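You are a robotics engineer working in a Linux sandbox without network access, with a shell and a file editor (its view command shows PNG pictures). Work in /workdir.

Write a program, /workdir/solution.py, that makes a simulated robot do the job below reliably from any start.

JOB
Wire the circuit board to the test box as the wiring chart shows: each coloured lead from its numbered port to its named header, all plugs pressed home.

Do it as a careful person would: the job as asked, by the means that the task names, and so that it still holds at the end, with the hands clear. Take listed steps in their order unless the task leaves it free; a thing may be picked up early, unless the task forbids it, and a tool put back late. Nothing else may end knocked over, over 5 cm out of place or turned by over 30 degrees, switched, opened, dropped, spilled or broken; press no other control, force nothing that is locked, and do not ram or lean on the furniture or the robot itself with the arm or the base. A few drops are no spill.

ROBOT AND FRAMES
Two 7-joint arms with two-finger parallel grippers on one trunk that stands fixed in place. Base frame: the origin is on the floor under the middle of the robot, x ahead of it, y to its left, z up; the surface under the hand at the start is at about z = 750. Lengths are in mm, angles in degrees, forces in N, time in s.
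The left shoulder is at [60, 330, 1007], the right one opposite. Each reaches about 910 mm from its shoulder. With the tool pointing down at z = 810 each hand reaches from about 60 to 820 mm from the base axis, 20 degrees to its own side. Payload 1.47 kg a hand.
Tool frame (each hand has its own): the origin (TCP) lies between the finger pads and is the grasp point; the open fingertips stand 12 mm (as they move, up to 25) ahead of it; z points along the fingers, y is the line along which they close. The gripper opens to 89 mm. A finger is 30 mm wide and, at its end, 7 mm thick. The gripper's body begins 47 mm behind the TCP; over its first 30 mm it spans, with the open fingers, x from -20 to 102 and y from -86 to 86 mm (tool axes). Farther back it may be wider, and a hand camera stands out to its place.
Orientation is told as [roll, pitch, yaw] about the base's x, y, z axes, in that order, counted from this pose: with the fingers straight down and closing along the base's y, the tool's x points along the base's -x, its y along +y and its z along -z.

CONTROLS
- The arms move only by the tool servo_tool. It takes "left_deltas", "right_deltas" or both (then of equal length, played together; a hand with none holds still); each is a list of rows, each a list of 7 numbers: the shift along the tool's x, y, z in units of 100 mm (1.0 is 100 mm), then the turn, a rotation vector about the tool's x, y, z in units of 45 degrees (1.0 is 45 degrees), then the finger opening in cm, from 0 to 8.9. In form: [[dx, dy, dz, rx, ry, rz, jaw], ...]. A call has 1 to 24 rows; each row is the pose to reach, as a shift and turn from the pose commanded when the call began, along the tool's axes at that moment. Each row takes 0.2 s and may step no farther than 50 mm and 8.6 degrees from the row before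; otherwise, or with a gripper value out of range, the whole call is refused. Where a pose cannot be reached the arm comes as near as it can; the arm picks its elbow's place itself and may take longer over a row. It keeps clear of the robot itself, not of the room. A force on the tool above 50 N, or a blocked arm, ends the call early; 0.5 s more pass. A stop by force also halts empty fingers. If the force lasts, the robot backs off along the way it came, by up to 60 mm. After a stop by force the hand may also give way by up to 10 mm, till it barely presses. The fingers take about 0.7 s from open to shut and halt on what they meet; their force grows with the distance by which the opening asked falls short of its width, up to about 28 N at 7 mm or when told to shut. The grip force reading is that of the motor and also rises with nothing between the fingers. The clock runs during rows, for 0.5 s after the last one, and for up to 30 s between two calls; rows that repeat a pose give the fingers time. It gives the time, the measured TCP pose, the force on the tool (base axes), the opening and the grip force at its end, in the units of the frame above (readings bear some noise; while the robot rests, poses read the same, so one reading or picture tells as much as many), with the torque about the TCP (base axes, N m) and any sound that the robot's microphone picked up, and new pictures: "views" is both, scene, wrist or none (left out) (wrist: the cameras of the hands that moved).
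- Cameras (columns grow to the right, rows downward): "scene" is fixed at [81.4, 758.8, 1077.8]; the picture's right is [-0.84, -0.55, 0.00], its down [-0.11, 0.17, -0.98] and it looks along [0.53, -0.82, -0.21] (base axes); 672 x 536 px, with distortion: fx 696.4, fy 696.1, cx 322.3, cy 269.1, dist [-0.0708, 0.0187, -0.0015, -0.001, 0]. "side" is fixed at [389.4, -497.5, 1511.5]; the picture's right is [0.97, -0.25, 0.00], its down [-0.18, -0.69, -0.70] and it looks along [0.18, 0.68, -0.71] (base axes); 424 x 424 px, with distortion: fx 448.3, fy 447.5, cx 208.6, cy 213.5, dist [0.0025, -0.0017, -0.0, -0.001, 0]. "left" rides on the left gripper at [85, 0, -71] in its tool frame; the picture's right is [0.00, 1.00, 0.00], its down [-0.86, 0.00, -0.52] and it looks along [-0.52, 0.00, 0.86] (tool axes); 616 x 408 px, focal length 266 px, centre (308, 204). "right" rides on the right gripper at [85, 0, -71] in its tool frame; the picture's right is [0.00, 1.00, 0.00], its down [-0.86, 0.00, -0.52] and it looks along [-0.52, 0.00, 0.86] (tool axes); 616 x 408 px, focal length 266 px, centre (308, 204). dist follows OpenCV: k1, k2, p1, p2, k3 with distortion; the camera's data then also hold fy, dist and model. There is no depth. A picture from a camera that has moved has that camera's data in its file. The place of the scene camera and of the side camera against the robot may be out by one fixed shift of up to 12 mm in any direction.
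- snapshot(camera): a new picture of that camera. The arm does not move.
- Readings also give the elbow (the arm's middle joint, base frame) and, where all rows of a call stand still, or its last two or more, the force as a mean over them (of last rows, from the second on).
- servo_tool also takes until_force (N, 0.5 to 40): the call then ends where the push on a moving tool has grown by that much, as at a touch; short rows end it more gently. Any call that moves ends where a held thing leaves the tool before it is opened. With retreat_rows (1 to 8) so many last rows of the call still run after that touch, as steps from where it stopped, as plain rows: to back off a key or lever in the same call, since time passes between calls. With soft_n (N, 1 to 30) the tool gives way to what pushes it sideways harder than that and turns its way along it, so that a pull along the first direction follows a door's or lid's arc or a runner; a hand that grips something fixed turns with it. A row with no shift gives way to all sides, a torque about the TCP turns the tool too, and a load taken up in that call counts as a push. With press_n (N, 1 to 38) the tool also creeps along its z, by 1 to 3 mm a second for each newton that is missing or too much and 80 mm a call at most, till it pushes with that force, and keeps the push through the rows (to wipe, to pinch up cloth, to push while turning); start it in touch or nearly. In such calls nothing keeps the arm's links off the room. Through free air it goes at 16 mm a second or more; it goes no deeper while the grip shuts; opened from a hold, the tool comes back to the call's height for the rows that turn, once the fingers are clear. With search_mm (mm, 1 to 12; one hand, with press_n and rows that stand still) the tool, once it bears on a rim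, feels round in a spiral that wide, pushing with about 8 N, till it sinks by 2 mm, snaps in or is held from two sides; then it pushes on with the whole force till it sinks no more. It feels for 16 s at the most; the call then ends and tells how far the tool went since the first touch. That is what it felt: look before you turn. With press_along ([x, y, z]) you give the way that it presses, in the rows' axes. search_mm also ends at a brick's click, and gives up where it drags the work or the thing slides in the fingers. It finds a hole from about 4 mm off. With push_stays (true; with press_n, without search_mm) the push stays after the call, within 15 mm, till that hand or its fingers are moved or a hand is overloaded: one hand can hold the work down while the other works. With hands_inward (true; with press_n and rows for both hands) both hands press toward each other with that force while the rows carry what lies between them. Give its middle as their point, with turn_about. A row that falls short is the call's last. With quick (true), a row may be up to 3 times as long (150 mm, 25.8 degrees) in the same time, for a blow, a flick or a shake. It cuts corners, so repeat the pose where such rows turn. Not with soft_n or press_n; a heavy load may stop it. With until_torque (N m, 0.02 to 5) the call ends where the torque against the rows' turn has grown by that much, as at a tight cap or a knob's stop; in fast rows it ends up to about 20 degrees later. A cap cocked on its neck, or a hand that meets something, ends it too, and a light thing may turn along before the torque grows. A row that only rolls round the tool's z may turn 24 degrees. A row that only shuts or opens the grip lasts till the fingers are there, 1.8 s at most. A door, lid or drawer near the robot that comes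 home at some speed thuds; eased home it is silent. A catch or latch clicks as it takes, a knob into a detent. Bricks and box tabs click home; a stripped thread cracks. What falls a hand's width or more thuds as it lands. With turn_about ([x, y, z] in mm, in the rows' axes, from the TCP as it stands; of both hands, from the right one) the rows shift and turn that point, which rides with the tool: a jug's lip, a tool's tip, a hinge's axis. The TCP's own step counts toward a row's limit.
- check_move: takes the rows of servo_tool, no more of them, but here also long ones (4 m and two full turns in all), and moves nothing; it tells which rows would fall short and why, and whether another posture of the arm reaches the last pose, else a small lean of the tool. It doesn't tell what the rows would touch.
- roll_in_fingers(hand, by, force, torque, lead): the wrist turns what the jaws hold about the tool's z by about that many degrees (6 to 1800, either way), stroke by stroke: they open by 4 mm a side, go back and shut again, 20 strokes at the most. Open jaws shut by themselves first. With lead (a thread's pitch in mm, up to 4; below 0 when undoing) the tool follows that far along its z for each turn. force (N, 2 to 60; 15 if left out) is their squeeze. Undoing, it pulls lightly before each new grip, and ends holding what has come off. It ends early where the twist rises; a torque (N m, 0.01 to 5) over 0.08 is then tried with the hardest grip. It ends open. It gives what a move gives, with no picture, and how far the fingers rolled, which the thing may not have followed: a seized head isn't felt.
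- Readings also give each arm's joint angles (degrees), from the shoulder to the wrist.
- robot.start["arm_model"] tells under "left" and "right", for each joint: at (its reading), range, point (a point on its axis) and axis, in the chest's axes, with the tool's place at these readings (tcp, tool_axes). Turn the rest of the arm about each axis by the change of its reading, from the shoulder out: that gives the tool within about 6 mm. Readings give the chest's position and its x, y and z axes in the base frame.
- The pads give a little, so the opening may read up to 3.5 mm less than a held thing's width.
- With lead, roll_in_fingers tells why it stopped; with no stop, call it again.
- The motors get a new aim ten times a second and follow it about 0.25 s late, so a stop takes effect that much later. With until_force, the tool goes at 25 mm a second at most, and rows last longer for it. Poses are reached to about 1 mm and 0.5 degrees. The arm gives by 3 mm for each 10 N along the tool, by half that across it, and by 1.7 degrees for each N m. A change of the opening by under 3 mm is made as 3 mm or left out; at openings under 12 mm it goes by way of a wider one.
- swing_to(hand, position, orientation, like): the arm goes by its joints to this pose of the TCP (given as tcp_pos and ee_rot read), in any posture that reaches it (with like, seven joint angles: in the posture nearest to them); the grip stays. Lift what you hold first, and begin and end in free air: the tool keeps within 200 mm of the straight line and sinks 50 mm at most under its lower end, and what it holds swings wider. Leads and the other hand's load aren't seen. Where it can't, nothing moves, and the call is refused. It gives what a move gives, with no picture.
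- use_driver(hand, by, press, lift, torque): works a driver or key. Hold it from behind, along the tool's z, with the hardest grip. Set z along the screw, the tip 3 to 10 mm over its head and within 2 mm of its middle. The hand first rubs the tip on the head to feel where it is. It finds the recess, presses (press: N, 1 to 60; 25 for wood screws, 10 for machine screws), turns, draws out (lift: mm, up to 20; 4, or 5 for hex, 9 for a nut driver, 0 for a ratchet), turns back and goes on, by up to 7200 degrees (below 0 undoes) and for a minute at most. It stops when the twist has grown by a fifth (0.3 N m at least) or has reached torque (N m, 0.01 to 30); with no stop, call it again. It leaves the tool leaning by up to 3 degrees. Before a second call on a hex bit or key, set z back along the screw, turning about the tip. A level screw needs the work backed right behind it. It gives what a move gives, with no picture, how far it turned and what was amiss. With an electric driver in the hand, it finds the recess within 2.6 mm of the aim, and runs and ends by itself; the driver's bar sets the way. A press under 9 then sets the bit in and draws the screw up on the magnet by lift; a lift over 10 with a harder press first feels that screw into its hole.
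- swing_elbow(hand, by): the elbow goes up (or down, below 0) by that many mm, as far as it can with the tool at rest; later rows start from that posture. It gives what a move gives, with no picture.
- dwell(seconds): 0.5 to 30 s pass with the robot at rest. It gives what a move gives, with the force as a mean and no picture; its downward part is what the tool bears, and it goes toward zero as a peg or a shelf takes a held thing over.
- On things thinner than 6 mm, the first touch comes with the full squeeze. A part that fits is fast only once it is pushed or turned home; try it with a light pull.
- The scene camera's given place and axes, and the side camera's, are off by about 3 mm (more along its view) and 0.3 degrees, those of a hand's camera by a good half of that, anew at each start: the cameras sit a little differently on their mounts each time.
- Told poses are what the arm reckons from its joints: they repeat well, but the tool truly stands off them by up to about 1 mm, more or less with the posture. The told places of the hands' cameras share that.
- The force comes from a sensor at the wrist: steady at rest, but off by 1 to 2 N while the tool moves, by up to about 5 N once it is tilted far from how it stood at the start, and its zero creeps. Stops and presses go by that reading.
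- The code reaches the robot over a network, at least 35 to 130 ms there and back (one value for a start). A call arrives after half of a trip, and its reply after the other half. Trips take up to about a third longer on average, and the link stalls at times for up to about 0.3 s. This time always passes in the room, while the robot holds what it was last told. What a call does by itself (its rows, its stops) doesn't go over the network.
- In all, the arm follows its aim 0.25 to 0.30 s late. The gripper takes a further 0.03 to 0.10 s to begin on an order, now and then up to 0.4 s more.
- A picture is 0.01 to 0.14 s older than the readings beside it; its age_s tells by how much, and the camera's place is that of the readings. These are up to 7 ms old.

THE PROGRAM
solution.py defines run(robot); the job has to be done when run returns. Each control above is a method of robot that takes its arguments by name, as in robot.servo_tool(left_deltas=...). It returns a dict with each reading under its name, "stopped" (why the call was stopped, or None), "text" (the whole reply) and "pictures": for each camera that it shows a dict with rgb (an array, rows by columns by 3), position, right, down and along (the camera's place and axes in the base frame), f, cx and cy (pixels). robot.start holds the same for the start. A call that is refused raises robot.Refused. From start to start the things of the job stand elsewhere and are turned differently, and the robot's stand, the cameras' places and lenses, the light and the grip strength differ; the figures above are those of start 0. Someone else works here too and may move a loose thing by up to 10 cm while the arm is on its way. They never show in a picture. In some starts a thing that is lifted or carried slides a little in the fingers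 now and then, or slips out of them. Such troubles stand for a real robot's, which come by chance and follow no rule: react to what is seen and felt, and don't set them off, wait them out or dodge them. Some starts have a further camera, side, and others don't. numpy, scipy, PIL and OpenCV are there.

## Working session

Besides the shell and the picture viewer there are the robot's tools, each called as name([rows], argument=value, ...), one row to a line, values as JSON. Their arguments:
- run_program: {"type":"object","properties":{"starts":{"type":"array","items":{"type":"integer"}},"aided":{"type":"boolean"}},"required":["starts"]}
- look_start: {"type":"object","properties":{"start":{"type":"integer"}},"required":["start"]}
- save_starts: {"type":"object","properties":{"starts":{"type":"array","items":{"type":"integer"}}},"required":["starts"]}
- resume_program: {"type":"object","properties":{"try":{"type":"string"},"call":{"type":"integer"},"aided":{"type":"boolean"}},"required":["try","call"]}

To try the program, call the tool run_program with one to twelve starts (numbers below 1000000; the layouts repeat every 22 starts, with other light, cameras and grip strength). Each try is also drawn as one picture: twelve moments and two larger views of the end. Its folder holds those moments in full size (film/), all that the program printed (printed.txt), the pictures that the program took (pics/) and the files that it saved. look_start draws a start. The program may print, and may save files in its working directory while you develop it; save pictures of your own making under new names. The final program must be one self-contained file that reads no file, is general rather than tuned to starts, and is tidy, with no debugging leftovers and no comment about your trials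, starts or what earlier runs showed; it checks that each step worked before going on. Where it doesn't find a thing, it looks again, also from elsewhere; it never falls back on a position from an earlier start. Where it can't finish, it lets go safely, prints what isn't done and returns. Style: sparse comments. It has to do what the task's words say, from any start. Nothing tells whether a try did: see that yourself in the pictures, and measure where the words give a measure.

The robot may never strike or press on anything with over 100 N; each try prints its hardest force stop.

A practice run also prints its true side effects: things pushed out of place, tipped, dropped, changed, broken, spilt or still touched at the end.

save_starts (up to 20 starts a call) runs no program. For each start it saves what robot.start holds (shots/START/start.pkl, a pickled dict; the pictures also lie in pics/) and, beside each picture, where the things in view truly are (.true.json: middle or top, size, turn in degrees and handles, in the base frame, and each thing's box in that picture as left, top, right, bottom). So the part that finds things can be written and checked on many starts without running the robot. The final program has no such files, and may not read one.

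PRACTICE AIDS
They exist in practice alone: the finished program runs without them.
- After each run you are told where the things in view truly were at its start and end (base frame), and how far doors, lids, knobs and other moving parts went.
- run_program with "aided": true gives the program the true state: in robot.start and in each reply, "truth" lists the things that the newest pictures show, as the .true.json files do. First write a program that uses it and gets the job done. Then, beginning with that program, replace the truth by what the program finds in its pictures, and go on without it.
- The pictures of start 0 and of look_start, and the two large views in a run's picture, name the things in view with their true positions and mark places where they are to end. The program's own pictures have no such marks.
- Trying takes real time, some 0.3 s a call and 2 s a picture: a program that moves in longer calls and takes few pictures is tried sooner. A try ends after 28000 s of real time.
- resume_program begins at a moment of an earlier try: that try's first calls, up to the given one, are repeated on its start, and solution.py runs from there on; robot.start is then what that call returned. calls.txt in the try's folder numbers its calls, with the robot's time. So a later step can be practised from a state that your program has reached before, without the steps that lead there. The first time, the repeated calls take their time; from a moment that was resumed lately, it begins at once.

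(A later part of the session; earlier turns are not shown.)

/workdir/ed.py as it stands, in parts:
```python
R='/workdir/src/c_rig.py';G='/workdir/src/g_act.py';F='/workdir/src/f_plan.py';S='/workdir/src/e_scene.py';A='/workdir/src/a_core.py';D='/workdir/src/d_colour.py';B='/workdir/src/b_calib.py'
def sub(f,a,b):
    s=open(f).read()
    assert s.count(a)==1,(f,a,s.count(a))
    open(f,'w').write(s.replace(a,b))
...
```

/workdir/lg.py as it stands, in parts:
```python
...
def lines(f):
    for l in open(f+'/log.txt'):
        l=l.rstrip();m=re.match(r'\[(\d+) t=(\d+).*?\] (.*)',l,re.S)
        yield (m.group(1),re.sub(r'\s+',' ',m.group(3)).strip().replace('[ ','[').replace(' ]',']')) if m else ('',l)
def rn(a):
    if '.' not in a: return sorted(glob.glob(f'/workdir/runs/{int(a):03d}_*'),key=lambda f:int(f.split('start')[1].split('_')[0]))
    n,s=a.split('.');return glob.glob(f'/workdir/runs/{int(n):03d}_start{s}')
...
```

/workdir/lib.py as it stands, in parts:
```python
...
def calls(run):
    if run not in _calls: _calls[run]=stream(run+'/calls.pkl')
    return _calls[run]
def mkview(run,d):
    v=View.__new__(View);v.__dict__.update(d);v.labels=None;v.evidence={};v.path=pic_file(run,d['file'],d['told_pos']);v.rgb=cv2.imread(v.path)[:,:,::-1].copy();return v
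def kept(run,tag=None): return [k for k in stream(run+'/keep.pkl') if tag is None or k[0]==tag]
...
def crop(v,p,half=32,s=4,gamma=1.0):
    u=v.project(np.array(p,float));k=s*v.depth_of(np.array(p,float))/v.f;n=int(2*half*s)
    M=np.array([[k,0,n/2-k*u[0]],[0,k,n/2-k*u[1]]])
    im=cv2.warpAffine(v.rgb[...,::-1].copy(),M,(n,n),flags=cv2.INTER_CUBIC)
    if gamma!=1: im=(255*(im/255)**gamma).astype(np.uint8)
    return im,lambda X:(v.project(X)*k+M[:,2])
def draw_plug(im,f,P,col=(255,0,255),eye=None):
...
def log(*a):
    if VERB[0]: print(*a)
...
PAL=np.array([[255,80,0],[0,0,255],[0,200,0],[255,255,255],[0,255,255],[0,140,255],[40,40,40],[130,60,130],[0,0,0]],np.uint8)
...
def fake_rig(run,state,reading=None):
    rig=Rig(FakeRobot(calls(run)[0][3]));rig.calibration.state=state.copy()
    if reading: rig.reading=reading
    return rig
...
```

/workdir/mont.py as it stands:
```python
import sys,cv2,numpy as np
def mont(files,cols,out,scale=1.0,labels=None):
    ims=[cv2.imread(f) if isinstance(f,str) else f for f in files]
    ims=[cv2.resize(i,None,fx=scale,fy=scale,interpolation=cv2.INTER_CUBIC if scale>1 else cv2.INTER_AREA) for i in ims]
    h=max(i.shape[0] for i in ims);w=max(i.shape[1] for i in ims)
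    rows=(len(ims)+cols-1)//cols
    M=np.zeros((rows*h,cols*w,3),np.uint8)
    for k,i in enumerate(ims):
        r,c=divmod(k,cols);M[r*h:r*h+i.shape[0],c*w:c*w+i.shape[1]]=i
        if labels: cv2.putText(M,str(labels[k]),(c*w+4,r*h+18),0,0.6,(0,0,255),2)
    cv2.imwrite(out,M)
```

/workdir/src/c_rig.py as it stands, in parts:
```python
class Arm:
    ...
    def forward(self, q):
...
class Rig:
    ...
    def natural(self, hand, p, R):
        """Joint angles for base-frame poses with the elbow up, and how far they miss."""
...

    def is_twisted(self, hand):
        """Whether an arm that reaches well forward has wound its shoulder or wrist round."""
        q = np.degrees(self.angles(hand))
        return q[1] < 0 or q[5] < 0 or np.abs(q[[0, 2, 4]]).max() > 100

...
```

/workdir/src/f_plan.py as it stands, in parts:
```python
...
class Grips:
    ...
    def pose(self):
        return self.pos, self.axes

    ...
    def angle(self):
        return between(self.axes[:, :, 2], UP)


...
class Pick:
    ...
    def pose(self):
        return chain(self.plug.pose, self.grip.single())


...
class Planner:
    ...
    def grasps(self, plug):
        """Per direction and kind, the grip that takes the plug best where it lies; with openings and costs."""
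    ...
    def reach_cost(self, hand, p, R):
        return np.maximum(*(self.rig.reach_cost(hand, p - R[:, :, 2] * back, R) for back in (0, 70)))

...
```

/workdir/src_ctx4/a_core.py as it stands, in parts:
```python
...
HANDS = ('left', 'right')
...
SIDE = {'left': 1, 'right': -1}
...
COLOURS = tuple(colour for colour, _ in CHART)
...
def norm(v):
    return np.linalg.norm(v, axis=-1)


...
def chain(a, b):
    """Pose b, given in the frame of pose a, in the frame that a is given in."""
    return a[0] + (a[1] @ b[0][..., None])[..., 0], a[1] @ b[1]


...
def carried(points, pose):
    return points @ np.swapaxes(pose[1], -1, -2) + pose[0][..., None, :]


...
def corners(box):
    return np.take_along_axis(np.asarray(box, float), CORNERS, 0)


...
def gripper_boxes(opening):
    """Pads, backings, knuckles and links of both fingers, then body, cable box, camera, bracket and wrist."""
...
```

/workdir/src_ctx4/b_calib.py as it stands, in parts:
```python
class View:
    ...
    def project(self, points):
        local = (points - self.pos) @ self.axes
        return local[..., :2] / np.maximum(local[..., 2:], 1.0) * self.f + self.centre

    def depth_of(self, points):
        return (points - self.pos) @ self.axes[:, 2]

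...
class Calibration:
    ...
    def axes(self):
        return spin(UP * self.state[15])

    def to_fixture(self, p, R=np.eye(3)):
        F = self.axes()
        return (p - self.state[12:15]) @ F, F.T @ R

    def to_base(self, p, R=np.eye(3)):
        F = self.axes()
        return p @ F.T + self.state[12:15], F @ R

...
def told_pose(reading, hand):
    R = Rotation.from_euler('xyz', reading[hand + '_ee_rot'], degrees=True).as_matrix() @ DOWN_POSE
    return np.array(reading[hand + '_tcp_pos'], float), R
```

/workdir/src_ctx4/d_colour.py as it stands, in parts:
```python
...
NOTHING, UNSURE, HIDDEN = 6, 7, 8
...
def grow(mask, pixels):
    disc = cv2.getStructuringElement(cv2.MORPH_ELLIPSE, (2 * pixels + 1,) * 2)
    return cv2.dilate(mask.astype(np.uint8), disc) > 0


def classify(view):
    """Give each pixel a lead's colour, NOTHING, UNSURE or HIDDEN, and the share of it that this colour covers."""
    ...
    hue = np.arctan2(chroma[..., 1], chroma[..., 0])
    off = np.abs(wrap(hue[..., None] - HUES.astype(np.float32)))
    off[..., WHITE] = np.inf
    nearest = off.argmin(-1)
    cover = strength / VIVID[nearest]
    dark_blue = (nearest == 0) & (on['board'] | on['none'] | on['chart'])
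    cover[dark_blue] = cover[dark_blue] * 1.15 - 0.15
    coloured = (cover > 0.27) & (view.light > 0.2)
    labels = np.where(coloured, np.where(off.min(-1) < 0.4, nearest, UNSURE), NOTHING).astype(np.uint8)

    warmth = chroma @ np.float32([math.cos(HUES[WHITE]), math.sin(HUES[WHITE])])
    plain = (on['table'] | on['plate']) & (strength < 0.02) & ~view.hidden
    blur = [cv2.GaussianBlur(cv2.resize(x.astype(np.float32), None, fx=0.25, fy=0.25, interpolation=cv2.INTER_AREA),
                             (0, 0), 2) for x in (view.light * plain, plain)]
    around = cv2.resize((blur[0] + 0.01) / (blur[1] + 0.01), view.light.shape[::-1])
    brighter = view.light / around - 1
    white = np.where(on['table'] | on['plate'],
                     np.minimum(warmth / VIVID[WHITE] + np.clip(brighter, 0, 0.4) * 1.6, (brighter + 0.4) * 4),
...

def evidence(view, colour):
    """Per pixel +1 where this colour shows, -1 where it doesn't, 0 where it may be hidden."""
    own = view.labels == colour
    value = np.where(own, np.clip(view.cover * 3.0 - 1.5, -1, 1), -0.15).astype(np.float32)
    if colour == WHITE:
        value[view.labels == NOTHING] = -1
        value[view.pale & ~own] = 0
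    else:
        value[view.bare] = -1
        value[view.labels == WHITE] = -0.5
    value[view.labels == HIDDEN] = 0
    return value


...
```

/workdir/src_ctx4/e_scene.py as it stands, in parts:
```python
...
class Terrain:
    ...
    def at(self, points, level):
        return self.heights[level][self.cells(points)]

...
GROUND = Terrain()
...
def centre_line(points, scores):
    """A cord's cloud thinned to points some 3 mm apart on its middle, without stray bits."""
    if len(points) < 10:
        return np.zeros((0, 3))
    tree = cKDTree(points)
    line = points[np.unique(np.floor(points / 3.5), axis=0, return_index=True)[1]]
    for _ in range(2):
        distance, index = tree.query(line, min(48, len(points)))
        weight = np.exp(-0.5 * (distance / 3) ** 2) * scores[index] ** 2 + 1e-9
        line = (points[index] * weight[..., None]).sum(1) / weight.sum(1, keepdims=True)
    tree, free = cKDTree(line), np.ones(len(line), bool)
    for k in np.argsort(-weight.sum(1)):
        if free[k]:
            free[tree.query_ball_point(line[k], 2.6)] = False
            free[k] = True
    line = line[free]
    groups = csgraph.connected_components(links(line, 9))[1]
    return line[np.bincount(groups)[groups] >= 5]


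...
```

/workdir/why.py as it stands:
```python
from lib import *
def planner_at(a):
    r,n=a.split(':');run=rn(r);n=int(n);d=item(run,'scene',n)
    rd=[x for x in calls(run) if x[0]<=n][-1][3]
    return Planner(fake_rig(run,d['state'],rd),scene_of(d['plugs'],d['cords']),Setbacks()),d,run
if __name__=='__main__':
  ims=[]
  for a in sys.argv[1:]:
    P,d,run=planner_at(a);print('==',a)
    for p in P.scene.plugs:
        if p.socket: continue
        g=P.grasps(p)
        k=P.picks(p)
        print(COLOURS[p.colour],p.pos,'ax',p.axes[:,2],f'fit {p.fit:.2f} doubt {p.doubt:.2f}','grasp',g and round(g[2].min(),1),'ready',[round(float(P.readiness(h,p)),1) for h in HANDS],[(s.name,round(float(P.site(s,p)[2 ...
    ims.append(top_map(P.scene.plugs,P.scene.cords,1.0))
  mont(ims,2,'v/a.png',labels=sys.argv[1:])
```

```bash
cd /workdir && export OMP_NUM_THREADS=1 OPENBLAS_NUM_THREADS=1 && cat > t27.py <<'E'
from lib import *
import lg
allp=[]
for run in lg.rn('15'):
    K=kept(run,'scene');mx=np.array([[len(c) for c in k[2]['cords']] for k in K])
    print(run[-2:],np.median(mx,0),mx.max(0))
    for k in K:
        for c,P in enumerate(k[2]['cords']):
            if len(P): allp.append(np.c_[P,np.full(len(P),c),cKDTree(P).query_ball_point(P,12,return_length=True)])
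A=np.concatenate(allp)
im=np.zeros((460,700*2,3),np.uint8)
for j,sel in enumerate((A[:,4]<=22,A[:,4]>22)):
    B=A[sel];B=B[np.random.permutation(len(B))[:150000]]
    im[np.clip(265-B[:,0],0,459).astype(int),(350-B[:,1]).astype(int).clip(0,699)+700*j]=PAL[B[:,3].astype(int)]
cv2.imwrite('v/a.png',im)
inner=(np.abs(A[:,1])<200)&(A[:,0]>-100)&(A[:,0]<120);print(np.percentile(A[inner,4],[50,90,97,99,99.9]))
E
python t27.py
```

```text
44 [115.  123.5 116.   39.  158.5 144. ] [126 168 160 153 543 191]
45 [285.  135.5 154.5 137.5 172.5 195. ] [5307  171  174  166  443  209]
46 [108. 107.  87.  62. 167. 147.] [176 123 113  97 247 198]
47 [116.5  54.5  91.   54.  261.5 166.5] [153 144 185 101 768 182]
48 [ 90.  147.  105.5 108.5 162.  125. ] [133 176 126 163 279 153]
49 [125. 129. 125. 127. 152. 140.] [150 181 153 167 207 230]
50 [130. 114.  99. 119. 158. 127.] [152 147 123 175 583 171]
51 [118.5 107.5 111.5 110.  151.  120. ] [ 582  415  208  280 1204  517]
52 [124.  107.  103.5  95.5 159.  131. ] [157 133 123 455 253 180]
53 [129.5 147.5 104.   83.5 134.5 289.5] [166 195 148 171 178 477]
54 [114.  128.5  99.5 149.  241.  137.5] [177 174 219 174 499 188]
55 [135.5 114.  133.   60.5 217.5 120. ] [175 178 170 116 415 136]
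[ 7. 12. 20. 29. 53.]
```

View /workdir/v/a.png

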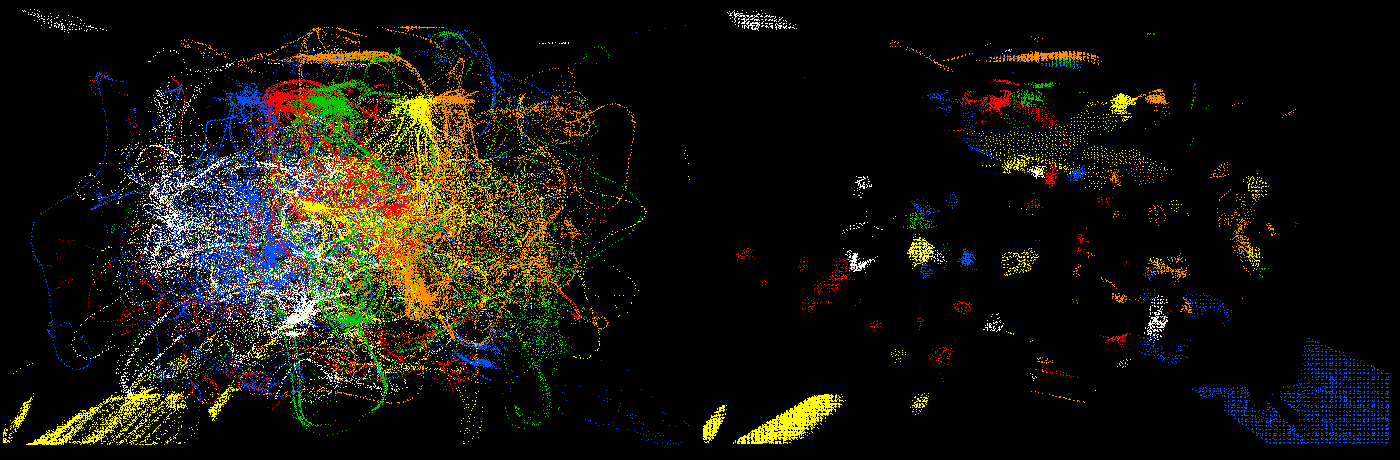

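```bash
cd /workdir && export OMP_NUM_THREADS=1 OPENBLAS_NUM_THREADS=1 && cat > t28.py <<'E'
from lib import *
import lg,re
rows=[]
for run in lg.rn('15'):
    L=list(lg.lines(run));K=kept(run,'scene')
    for i,(n,b) in enumerate(L):
        if b.startswith('STEP') and 'TUG' in b:
            m=re.search(r'TUG (\w+) \[(.*?)\] fit(\S+) at \[(.*?)\] tilt(\d+)',b);at=np.array(m.group(4).split(),float);pp=np.array(m.group(2).split(),float)
            nxt=[x for _,x in L[i+1:i+6]];dn=[x for x in nxt if x.startswith('down')];cd=[x for x in nxt if x.startswith('cord')]
            if not cd: continue
            d=[k[2] for k in K if k[1]<=int(n)][-1];P=d['cords'][COLOURS.index(m.group(1))];q=P[norm(P-at).argmin()]
            w=float(cd[0].split()[1])
            if w<0.3: print(run[-2:],n,m.group(1)[:3],'fit',m.group(3),'at',at,'h',round(q[2]-GROUND.at(q,0),1),'depth',round(q[2]-at[2],1),'tilt',m.group(5),'dist',round(norm(at-pp)),dn[0][5:9],dn[0].split('[')[1])
            rows.append([w,q[2]-GROUND.at(q,0),q[2]-at[2],m.group(1)=='white'])
R=np.array(rows)
for name,s in (('low',R[:,1]<4),('mid',(R[:,1]>=4)&(R[:,1]<12)),('air',R[:,1]>=12),('shallow',R[:,2]<2),('4',(R[:,2]>2)&(R[:,2]<6)),('deep',R[:,2]>6),('white',R[:,3]>0)): print(name,s.sum(),(R[s,0]<.3).mean())
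E
python t28.py
```

```text
44 537 ora fit 0.8 at [  63.2 -142.5   23.1] h 15.5 depth 0.4 tilt 0 dist 132 STOP -0.1 -0.6 0.8] 
44 551 ora fit 0.8 at [  65.3 -122.7   10.5] h 2.9 depth 0.4 tilt 0 dist 118 STOP -0. 0.1 10.9] 
46 230 ora fit 0.4 at [ 68.6 -97.3  28.3] h 24.3 depth 4.0 tilt 0 dist 38 None -0.6 -0. 0.2] 
46 706 ora fit 0.9 at [  38.2 -185.5   26.3] h 18.7 depth 0.4 tilt 0 dist 30 None -0.2 0. 0.7] 
46 719 ora fit 0.9 at [  27.3 -178.4   24.8] h 18.7 depth 1.9 tilt 0 dist 35 None -0.3 0. 0.4] 
46 747 ora fit 0.9 at [  42.3 -195.4   17.5] h 24.6 depth 7.1 tilt 0 dist 30 None -0.1 0. -0.1] 
46 758 ora fit 0.9 at [  30.3 -199.5   21.9] h 22.6 depth 0.7 tilt 0 dist 27 None 0.4 0.2 0.4] 
47 825 yel fit 0.8 at [-12.8   4.1  58. ] h 29.0 depth 4.0 tilt 0 dist 35 None -0.3 -0.2 -0.2] 
47 1128 gre fit 0.6 at [66.3 11.1 45.5] h 32.0 depth 2.1 tilt 0 dist 43 None 0.6 0.6 -1.] 
49 366 whi fit 0.9 at [109.8  34.4  54.4] h 47.3 depth 0.9 tilt 25 dist 38 None 0.1 0.3 -0.6] 
49 445 whi fit 0.8 at [93.2 -1.  28.6] h 21.0 depth 0.4 tilt 0 dist 14 None -0.9 -0.4 0.7] 
49 505 whi fit 0.9 at [87.3 22.7 35.9] h 28.2 depth 0.3 tilt 25 dist 27 None 0.1 0.5 0.] 
49 516 blu fit 0.9 at [ 78.3 222.5  26.2] h 27.9 depth 1.7 tilt 0 dist 24 None 0.1 -0.1 -0.1] 
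49 529 whi fit 0.8 at [88.9 23.3 30.8] h 26.5 depth 3.7 tilt 25 dist 34 None -0.3 -0.6 1.] 
49 542 blu fit 0.9 at [ 78.7 228.1  19.8] h 24.2 depth 4.4 tilt 25 dist 16 None 0.2 -0.1 -0.8] 
49 555 whi fit 0.8 at [81.7  2.6 24.8] h 20.8 depth 4.0 tilt 0 dist 40 None -0.6 0.6 1.6] 
49 566 blu fit 0.9 at [ 70.6 236.3  20.4] h 20.8 depth 0.4 tilt 25 dist 17 None 0.9 0. -1.] 
49 594 whi fit 0.9 at [ 71.3 126.6  31.5] h 24.5 depth 1.0 tilt 0 dist 15 None 0.4 0.1 -0.9] 
49 607 whi fit 0.9 at [ 69.4 130.5  36.5] h 30.3 depth 1.8 tilt 25 dist 28 None 0.5 -0. 0.4] 
50 242 whi fit 0.8 at [-99.1  99.4  22.5] h 14.9 depth 0.4 tilt 0 dist 38 None 0. -0.3 -0.2] 
50 278 whi fit 0.8 at [-94.3 109.   11.7] h 11.0 depth 7.3 tilt 0 dist 37 STOP -0.5 1. 3.6] 
50 523 whi fit 0.8 at [-40.8 210.6   3.5] h 4.9 depth 1.4 tilt 0 dist 40 STOP 0.4 -0.3 3.2] 
51 295 gre fit 0.8 at [ 209.7 -105.4   56.9] h 60.9 depth 4.0 tilt 0 dist 49 None 1. 0.1 -0.1] 
51 309 whi fit 0.7 at [-95.1 193.1  25.7] h 31.3 depth 5.6 tilt 25 dist 24 None 0.5 0.1 0.1] 
51 676 gre fit 0.8 at [212.8 -17.1  48.8] h 49.3 depth 0.5 tilt 25 dist 42 None -0.5 0.1 0.4] 
51 1062 gre fit 0.8 at [86.5 -6.3 76.1] h 71.0 depth 2.9 tilt 25 dist 153 None 0.4 -0. 0.6] 
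51 1121 gre fit 0.7 at [199.8  -2.4  78.4] h 70.8 depth 0.4 tilt 0 dist 89 None -0.4 0. -0.] 
53 211 red fit 0.8 at [-107.  -128.4   12.7] h 16.7 depth 4.0 tilt 0 dist 41 None -0.4 -0.8 1.6] 
53 266 blu fit 0.8 at [ 63.5 127.8  27.9] h 21.7 depth 1.8 tilt 0 dist 35 None -0. 0.6 0.5] 
53 414 blu fit 0.7 at [ 53.6 129.2  42.1] h 34.5 depth 0.4 tilt 0 dist 36 None -0.4 0.6 0.4] 
53 481 ora fit 0.9 at [209.4  24.   79. ] h 79.4 depth 0.4 tilt 25 dist 86 None 1.1 -0.5 -1.9] 
53 661 blu fit 0.9 at [75.8 95.4 26.7] h 19.1 depth 0.4 tilt 0 dist 40 None -0.2 -0. 0.1] 
53 672 ora fit 0.8 at [211.9  16.9  86.1] h 86.4 depth 0.3 tilt 25 dist 94 None 1. -0.8 -0.4] 
53 701 ora fit 0.8 at [211.1  10.6  93.6] h 94.0 depth 0.4 tilt 25 dist 104 None 1.5 -0.7 -2.2] 
53 791 ora fit 0.9 at [210.4  27.9  70. ] h 70.3 depth 0.3 tilt 25 dist 75 None -0.2 -0.2 -0.5] 
53 921 ora fit 0.9 at [211.1  19.7  82.9] h 83.2 depth 0.3 tilt 25 dist 90 None -1. 2. -4.5] 
54 281 red fit 0.9 at [83.   9.  22.5] h 18.9 depth 4.4 tilt 0 dist 16 None -0.8 0.1 1.3] 
54 405 red fit 0.9 at [88.1  7.9 23.6] h 21.9 depth 6.3 tilt 0 dist 14 None -0. 0.3 0.2] 
54 541 blu fit 0.8 at [215.8 -91.8  64.6] h 65.0 depth 0.4 tilt 25 dist 51 None -1.7 -0.4 0.8] 
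54 552 ora fit 0.9 at [ 126.2 -225.9    6.2] h 7.6 depth 1.4 tilt 0 dist 36 None 0.2 -1. 1.7] 
54 597 whi fit 0.9 at [ 41.9 204.1  10.4] h 10.8 depth 0.4 tilt 0 dist 42 None 0.2 -0.1 -1.4] 
54 608 ora fit 0.9 at [ 138.2 -196.7   20.7] h 17.1 depth -3.6 tilt 25 dist 21 None 0.2 1.1 -1.8] 
54 638 red fit 0.9 at [84.8 13.  25.1] h 15.8 depth -1.3 tilt 0 dist 15 None 0.3 -0. 0.2] 
54 778 blu fit 0.8 at [  3.2 146.8  27.2] h 27.1 depth 7.9 tilt 0 dist 54 None 0.6 0. 0.3] 
54 1002 red fit 0.8 at [90.9  7.3 28.8] h 24.4 depth 3.6 tilt 25 dist 17 STOP 0.7 -1.1 1.4] 
54 1016 whi fit 0.9 at [ -2.8 190.5  24.2] h 24.8 depth 0.6 tilt 0 dist 26 None 0.3 0.3 -0.3] 
54 1029 whi fit 0.9 at [  2.  195.4  19.7] h 20.9 depth 1.2 tilt 0 dist 20 STOP -0.4 -0.3 2.1] 
54 1141 whi fit 0.9 at [ 27.5 192.7  17.7] h 21.7 depth 4.0 tilt 0 dist 39 None 0.2 0.1 -0.5] 
54 1187 whi fit 0.9 at [ 49.4 167.   25.4] h 12.9 depth -4.5 tilt 0 dist 35 None 0.5 -0.5 -0.7] 
55 414 red fit 0.9 at [ 99.9 -22.1  50.4] h 42.8 depth 0.4 tilt 0 dist 101 None 0.4 -0.4 0.4] 
55 545 blu fit 0.9 at [-27.  144.2  35.2] h 29.2 depth 2.0 tilt 0 dist 36 None -0. 0.9 -0.6] 
55 1209 blu fit 0.9 at [-20.9 158.5  29.3] h 25.3 depth 4.0 tilt 0 dist 46 None -0.2 0.9 0.4] 
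low 10 0.1
mid 28 0.14285714285714285
air 254 0.18503937007874016
shallow 183 0.18579234972677597
4 92 0.15217391304347827
deep 17 0.23529411764705882
white 68 0.23529411764705882
```

```bash
cd /workdir && export OMP_NUM_THREADS=1 OPENBLAS_NUM_THREADS=1 && cat > t29.py <<'E'
from why import *
out=[]
for a in sys.argv[1:]:
    P,d,run=planner_at(a);p=[x for x in P.scene.plugs if not x.socket][-1]
    g,o,c=P.grasps(p) or (None,)*3
    V=[mkview(run,v) for v in d['views']];V=sorted(V,key=lambda v:v.depth_of(p.pos) if v.depth_of(p.pos)>0 and (abs(v.project(p.pos)-v.centre)<v.centre).all() else 1e9)[:5]
    for v in V:
        im,f=crop(v,p.pos,45,2.8,.8);draw_plug(im,f,p,eye=v.pos)
        for q in P.scene.cords[p.colour]: cv2.circle(im,tuple(f(q).round().astype(int)),1,(0,0,0),-1)
        out.append(im)
    print(a,COLOURS[p.colour],p.pos,p.axes[:,2],p.axes[:,1])
    if g is None: continue
    pp,R=chain(p.pose,g.pose);rc={h:P.reach_cost(h,pp,R) for h in HANDS}
    for nm,sel in (('rear',g.rear>10),('front',g.front>8),('ang',g.angle()<62)):
        ks=np.nonzero(sel)[0];ks=ks[np.argsort(c[ks])][:2]
        for k in ks: print('  ',nm,f'c{c[k]:.1f} w{g.width[k]:.0f} a{g.area[k]:.0f} r{g.rear[k]:.0f} f{g.front[k]:.0f} ang{g.angle()[k]:.0f}',[round(float(rc[h][k]),1) for h in HANDS])
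mont(out,5,'v/a.png')
E
python t29.py 15.46:880 15.46:626 15.55:970 15.54:1127
```

```text
15.46:880 orange [  58.17 -207.      5.93] [ 0.77 -0.64 -0.  ] [0.64 0.77 0.  ]
   rear c0.2 w16 a126 r10 f-18 ang90 [inf, 0.0]
   rear c0.2 w16 a126 r10 f-18 ang90 [inf, 0.0]
   front c7.2 w16 a46 r-21 f10 ang110 [inf, 0.7]
   front c7.2 w16 a46 r-21 f10 ang110 [inf, 0.0]
   ang c3.2 w16 a109 r-0 f-14 ang60 [inf, 1.1]
   ang c3.6 w16 a109 r-0 f-14 ang60 [inf, 1.1]
15.46:626 orange [   1.47 -198.82    5.97] [ 0.95 -0.33 -0.  ] [0.33 0.95 0.01]
15.55:970 blue [ 13.85 198.25   9.86] [-0.86  0.5  -0.02] [-0.4  -0.66  0.64]
15.54:1127 white [ 23.71 198.53  10.42] [-0.95  0.3  -0.08] [0.16 0.69 0.7 ]
   front c5.0 w12 a64 r-18 f10 ang90 [0.0, inf]
   front c5.0 w12 a64 r-18 f10 ang90 [0.0, inf]
   ang c6.3 w12 a50 r-4 f-7 ang60 [inf, inf]
   ang c6.3 w12 a50 r-4 f-7 ang60 [inf, inf]
```

View /workdir/v/a.png

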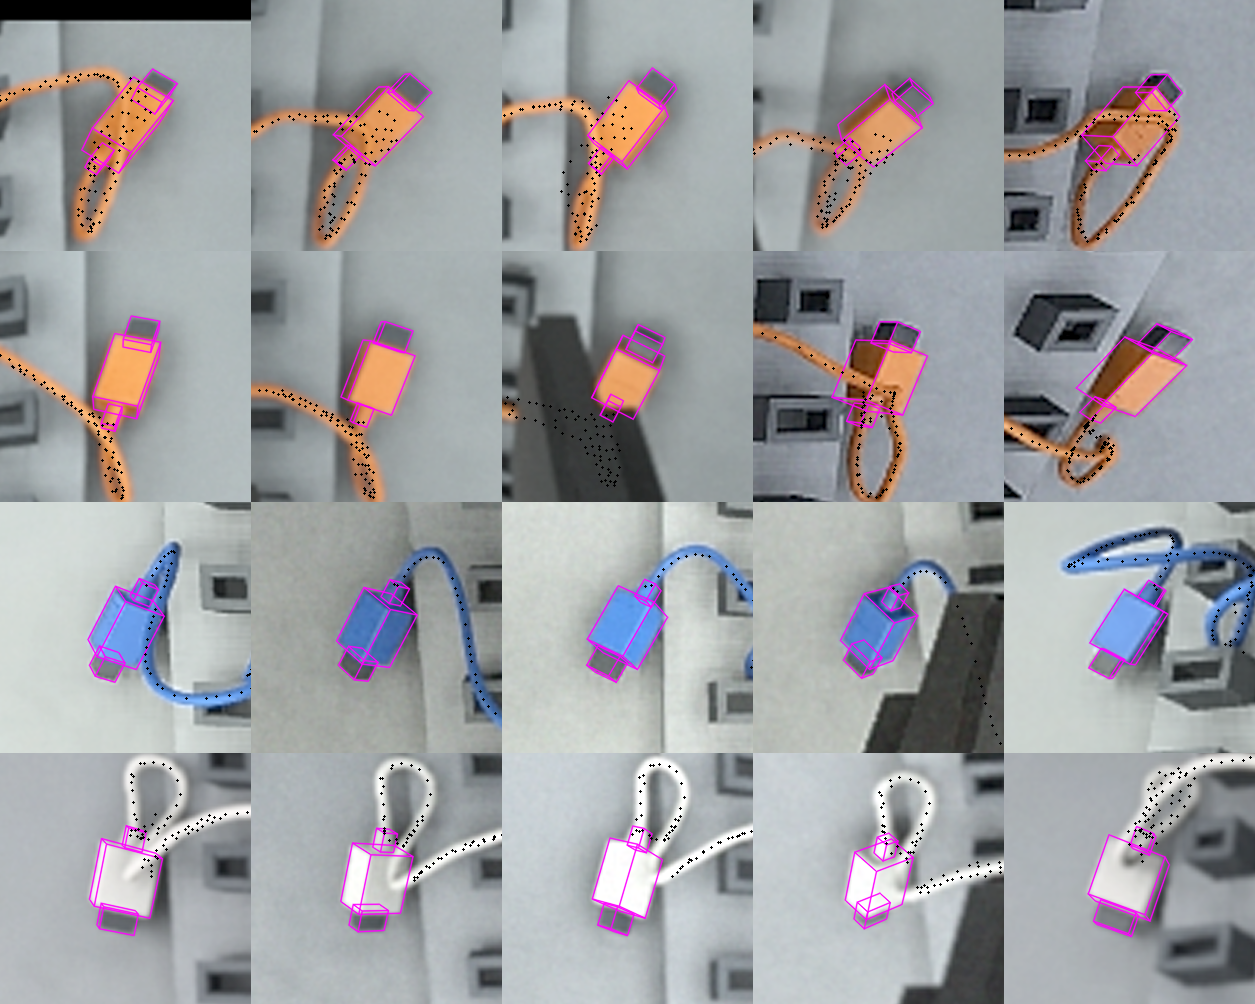

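```bash
cd /workdir && cp -r src src_ctx5 && cat ed.py && export OMP_NUM_THREADS=1 OPENBLAS_NUM_THREADS=1 && python - <<'E'
from ed import *
sub(D,"""    labels = np.where(coloured, np.where(off.min(-1) < 0.4, nearest, UNSURE), NOTHING).astype(np.uint8)
""","""    count, patches = cv2.connectedComponents(grow(coloured, 1).astype(np.uint8))
    on_bench = np.bincount(patches[~grow(on['none'], 5)], minlength=count)[patches] > 0
    labels = np.where(coloured, np.where(on_bench & (off.min(-1) < 0.4), nearest, UNSURE), NOTHING).astype(np.uint8)
""")
sub(D,"def evidence(view, colour):","""def hangs_on(views):
    \"\"\"Whether one colour shows close up beside the fingers in nearly all of these views of one hand.\"\"\"
    found = np.zeros(6)
    for view in views:
        classify(view)
        p, R, opening = view.grippers[view.hand]
        pads = np.zeros(view.labels.shape, np.uint8)
        for box in gripper_boxes(opening)[:2]:
            cv2.fillConvexPoly(pads, cv2.convexHull(view.project(carried(corners(box), (p, R))).astype(np.int32)), 1)
        beside = grow(pads, 16)
        found += [(beside & ~grow(view.labels != colour, 2)).sum() > 4 for colour in range(6)]
    return found.max() >= max(3, len(views) - 1)


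def evidence(view, colour):""")
sub(S,"""    line = line[free]
""","""    line = line[free]
    line = line[np.argsort(norm(line))[:500]]
""")
E
cat > t30.py <<'E'
from lib import *
import lg
src=open('src/d_colour.py').read();f=src[src.index('def hangs_on'):src.index('def evidence')]
exec(f.replace('found = np.zeros(6)','found=[]').replace('found += [(beside & ~grow(view.labels != colour, 2)).sum() > 4 for colour in range(6)]','found.append([(beside & ~grow(view.labels != colour, 2)).sum() for colour in range(6)])').replace('return found.max() >= max(3, len(views) - 1)','return np.array(found)'))
rows=[]
for s in sys.argv[1:]:
    run=rn('15.'+s)
    for _,n,d in kept(run,'scene')[::1 if s=='47' else 2]:
        for h in HANDS:
            V=[mkview(run,v) for v in d['views'] if v['hand']==h]
            if len(V)==4: rows.append((s,n,h[0],hangs_on(V)))
pickle.dump(rows,open(f'v/hang{sys.argv[1]}.pkl','wb'))
E
(python t30.py 47 44 50 > v/o1.txt 2>&1 &) ; (python t30.py 54 51 55 52 > v/o2.txt 2>&1 &); sleep 1
```

```text
R='/workdir/src/c_rig.py';G='/workdir/src/g_act.py';F='/workdir/src/f_plan.py';S='/workdir/src/e_scene.py';A='/workdir/src/a_core.py';D='/workdir/src/d_colour.py';B='/workdir/src/b_calib.py'
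def sub(f,a,b):
    s=open(f).read()
    assert s.count(a)==1,(f,a,s.count(a))
    open(f,'w').write(s.replace(a,b))
def btw(f,a,b,new):
    s=open(f).read();assert s.count(a)==1,(a,s.count(a));i=s.index(a);j=s.index(b,i) if b else len(s)
    open(f,'w').write(s[:i]+new+s[j:])
```

```bash
cd /workdir && export OMP_NUM_THREADS=1 OPENBLAS_NUM_THREADS=1 && python - <<'E'
from ed import *
sub(R,"""    def is_twisted(self, hand):""",'''    def spheres(self, hand, path):
        """Per pose, the middles of spheres that cover the hand and forearm."""
        p, R = map(np.array, zip(*path))
        arm = self.arms[hand]
        joints = self.calibration.to_fixture(arm.forward(self.natural(hand, *self.calibration.to_base(p, R))[0])[2])[0]
        forearm = np.linspace(joints[:, 5], joints[:, 3], 5, axis=1)
        return np.concatenate([carried(HAND_SPHERES[:, :3], (p, R)), forearm], 1)

    def in_turn(self, paths):
        """The same paths, one of them put off for as long as it takes to keep the arms apart."""
        paths = {hand: [self.pose(hand)] + path for hand, path in paths.items()}
        left, right = (self.spheres(hand, paths[hand]) for hand in HANDS)
        radii = np.r_[HAND_SPHERES[:, 3], [60] * 5]
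        gaps = (norm(left[:, None, :, None] - right[:, None]) - radii - radii[:, None]).min((2, 3))
        wanted = min(30, gaps[0, 0], gaps[-1, -1]) - 3

        def rating(wait):
            rows = np.arange(sum(gaps.shape))
            gap = gaps[np.clip(rows - max(wait, 0), 0, len(left) - 1), np.clip(rows + min(wait, 0), 0, len(right) - 1)]
            return max(wanted - gap.min(), 0), abs(wait)

        wait = min(range(-len(left), len(right) + 1), key=rating)
        if wait or rating(wait)[0]: log('in turn', wait, rating(0)[0], rating(wait)[0])  # dev
        return {hand: path[:1] * max(wait * SIDE[hand], 0) + path[1:] for hand, path in paths.items()}

    def is_twisted(self, hand):''')
s=open(R).read()
open(R,'w').write("""HAND_SPHERES = np.array([[0, 0, 0, 28], [0, 0, -60, 55], [0, 0, -115, 55], [0, 0, -170, 52], [88, 0, -82, 32]])


"""+s)
E
cat > t31.py <<'E'
from lib import *
import lg
radii=np.r_[HAND_SPHERES[:,3],[60]*5]
for run in lg.rn('15'):
    K=kept(run,'scene');rig=fake_rig(run,K[-1][2]['state']);C=[c for c in calls(run) if 'left_tcp_pos' in c[3] and len([k for k in c[2] if 'deltas' in k])==2]
    S=[rig.spheres(h,[rig.calibration.to_fixture(*told_pose(c[3],h)) for c in C]) for h in HANDS]
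    G=norm(S[0][:,:,None]-S[1][:,None])-radii-radii[:,None];g=G.min((1,2))
    print(run[-2:],np.percentile(g,[5,25]),[(C[k][0],round(g[k]),*map(int,np.unravel_index(G[k].argmin(),G[k].shape)),'S'*bool(C[k][3]['stopped'])) for k in np.argsort(g)[:5]])
E
python t31.py
```

```text
44 [ 32.76 126.33] [(228, -15, 4, 4, ''), (344, -2, 0, 0, ''), (194, 2, 1, 4, ''), (364, 6, 0, 0, ''), (605, 7, 0, 0, '')]
45 [ 47.53 126.37] [(13, 40, 0, 1, ''), (51, 46, 0, 4, ''), (64, 52, 0, 4, ''), (65, 68, 0, 1, ''), (42, 114, 1, 1, '')]
46 [ 49.85 127.61] [(361, -4, 4, 5, ''), (49, 8, 1, 0, ''), (427, 13, 0, 1, ''), (248, 21, 1, 0, ''), (1073, 27, 0, 1, '')]
47 [ 53.34 127.4 ] [(480, 10, 0, 1, ''), (976, 23, 1, 0, ''), (194, 25, 0, 1, ''), (311, 29, 0, 1, ''), (1149, 31, 1, 4, '')]
48 [ 46.71 126.97] [(764, -18, 1, 4, 'S'), (765, -18, 1, 4, 'S'), (605, 3, 0, 0, ''), (587, 11, 0, 1, ''), (449, 12, 1, 0, '')]
49 [ 42.4  126.73] [(501, -35, 1, 4, 'S'), (498, -31, 1, 4, 'S'), (694, 11, 1, 0, ''), (193, 22, 0, 1, ''), (87, 24, 1, 0, '')]
50 [ 33.47 113.63] [(395, 23, 0, 1, ''), (138, 30, 0, 0, ''), (181, 31, 0, 0, ''), (340, 32, 0, 0, ''), (78, 32, 0, 0, '')]
51 [ 39.47 184.76] [(961, -2, 6, 4, ''), (213, 17, 0, 0, ''), (391, 17, 4, 0, ''), (935, 20, 6, 4, ''), (480, 20, 1, 4, '')]
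52 [ 29.49 126.56] [(685, -33, 4, 1, 'S'), (688, -21, 4, 1, 'S'), (397, 1, 0, 0, ''), (379, 5, 0, 0, ''), (427, 9, 1, 0, '')]
53 [ 64.68 127.24] [(183, 10, 1, 0, ''), (301, 13, 0, 1, ''), (622, 23, 1, 0, ''), (133, 34, 0, 1, ''), (86, 35, 0, 0, '')]
54 [ 64.71 131.24] [(805, -8, 1, 1, ''), (802, -8, 1, 1, ''), (806, -6, 1, 1, 'S'), (438, -3, 0, 0, ''), (123, 11, 1, 0, '')]
55 [ 66.21 139.76] [(645, 7, 1, 0, ''), (800, 11, 0, 1, ''), (150, 12, 0, 1, ''), (43, 14, 1, 0, ''), (481, 32, 0, 1, '')]
```

```bash
cd /workdir && ls && wc -l src/* && cat build.py && cat ed.py && ps aux | grep python | head
```

```text
ba.pkl
build.py
dev.py
ed.py
hv.py
lg.py
lib.py
mont.py
mp.py
old
pics
pv.py
runs
shots
sm.py
sol_dev_backup.py
solution.py
spy.py
src
src_ctx3
src_ctx4
src_ctx5
start0
t1.py
t10.py
t11.py
t12.py
t13.py
t14.py
t15.py
t2.py
t20.py
t21.py
t22.py
t23.py
t24.py
t25.py
t26.py
t27.py
t28.py
t29.py
t3.py
t30.py
t31.py
t4.py
t5.py
t6.py
t7.py
t8.py
t9.py
v
why.py
x1.py
x2.py
x3.py
x4.py
   176 src/a_core.py
   212 src/b_calib.py
   192 src/c_rig.py
   167 src/d_colour.py
   515 src/e_scene.py
   545 src/f_plan.py
   500 src/g_act.py
  2307 total
import glob,sys,re
def source(extra=(),final=False):
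    s='\n\n'.join(open(f).read().rstrip('\n')+'\n' for f in sorted(glob.glob('/workdir/src/*.py'))+list(extra))
    if final: return ''.join(l for l in s.splitlines(True) if not l.rstrip().endswith('# dev'))
    return s+'\n\n'+open('/workdir/spy.py').read()
if __name__=='__main__':
    a=sys.argv[1:]
    open('/workdir/solution.py','w').write(source([x for x in a if x!='final'],'final' in a))
R='/workdir/src/c_rig.py';G='/workdir/src/g_act.py';F='/workdir/src/f_plan.py';S='/workdir/src/e_scene.py';A='/workdir/src/a_core.py';D='/workdir/src/d_colour.py';B='/workdir/src/b_calib.py'
def sub(f,a,b):
    s=open(f).read()
    assert s.count(a)==1,(f,a,s.count(a))
    open(f,'w').write(s.replace(a,b))
def btw(f,a,b,new):
    s=open(f).read();assert s.count(a)==1,(a,s.count(a));i=s.index(a);j=s.index(b,i) if b else len(s)
    open(f,'w').write(s[:i]+new+s[j:])
agent     7316  0.0  0.0   4320  2616 ?        S    10:51   0:00 grep python
```

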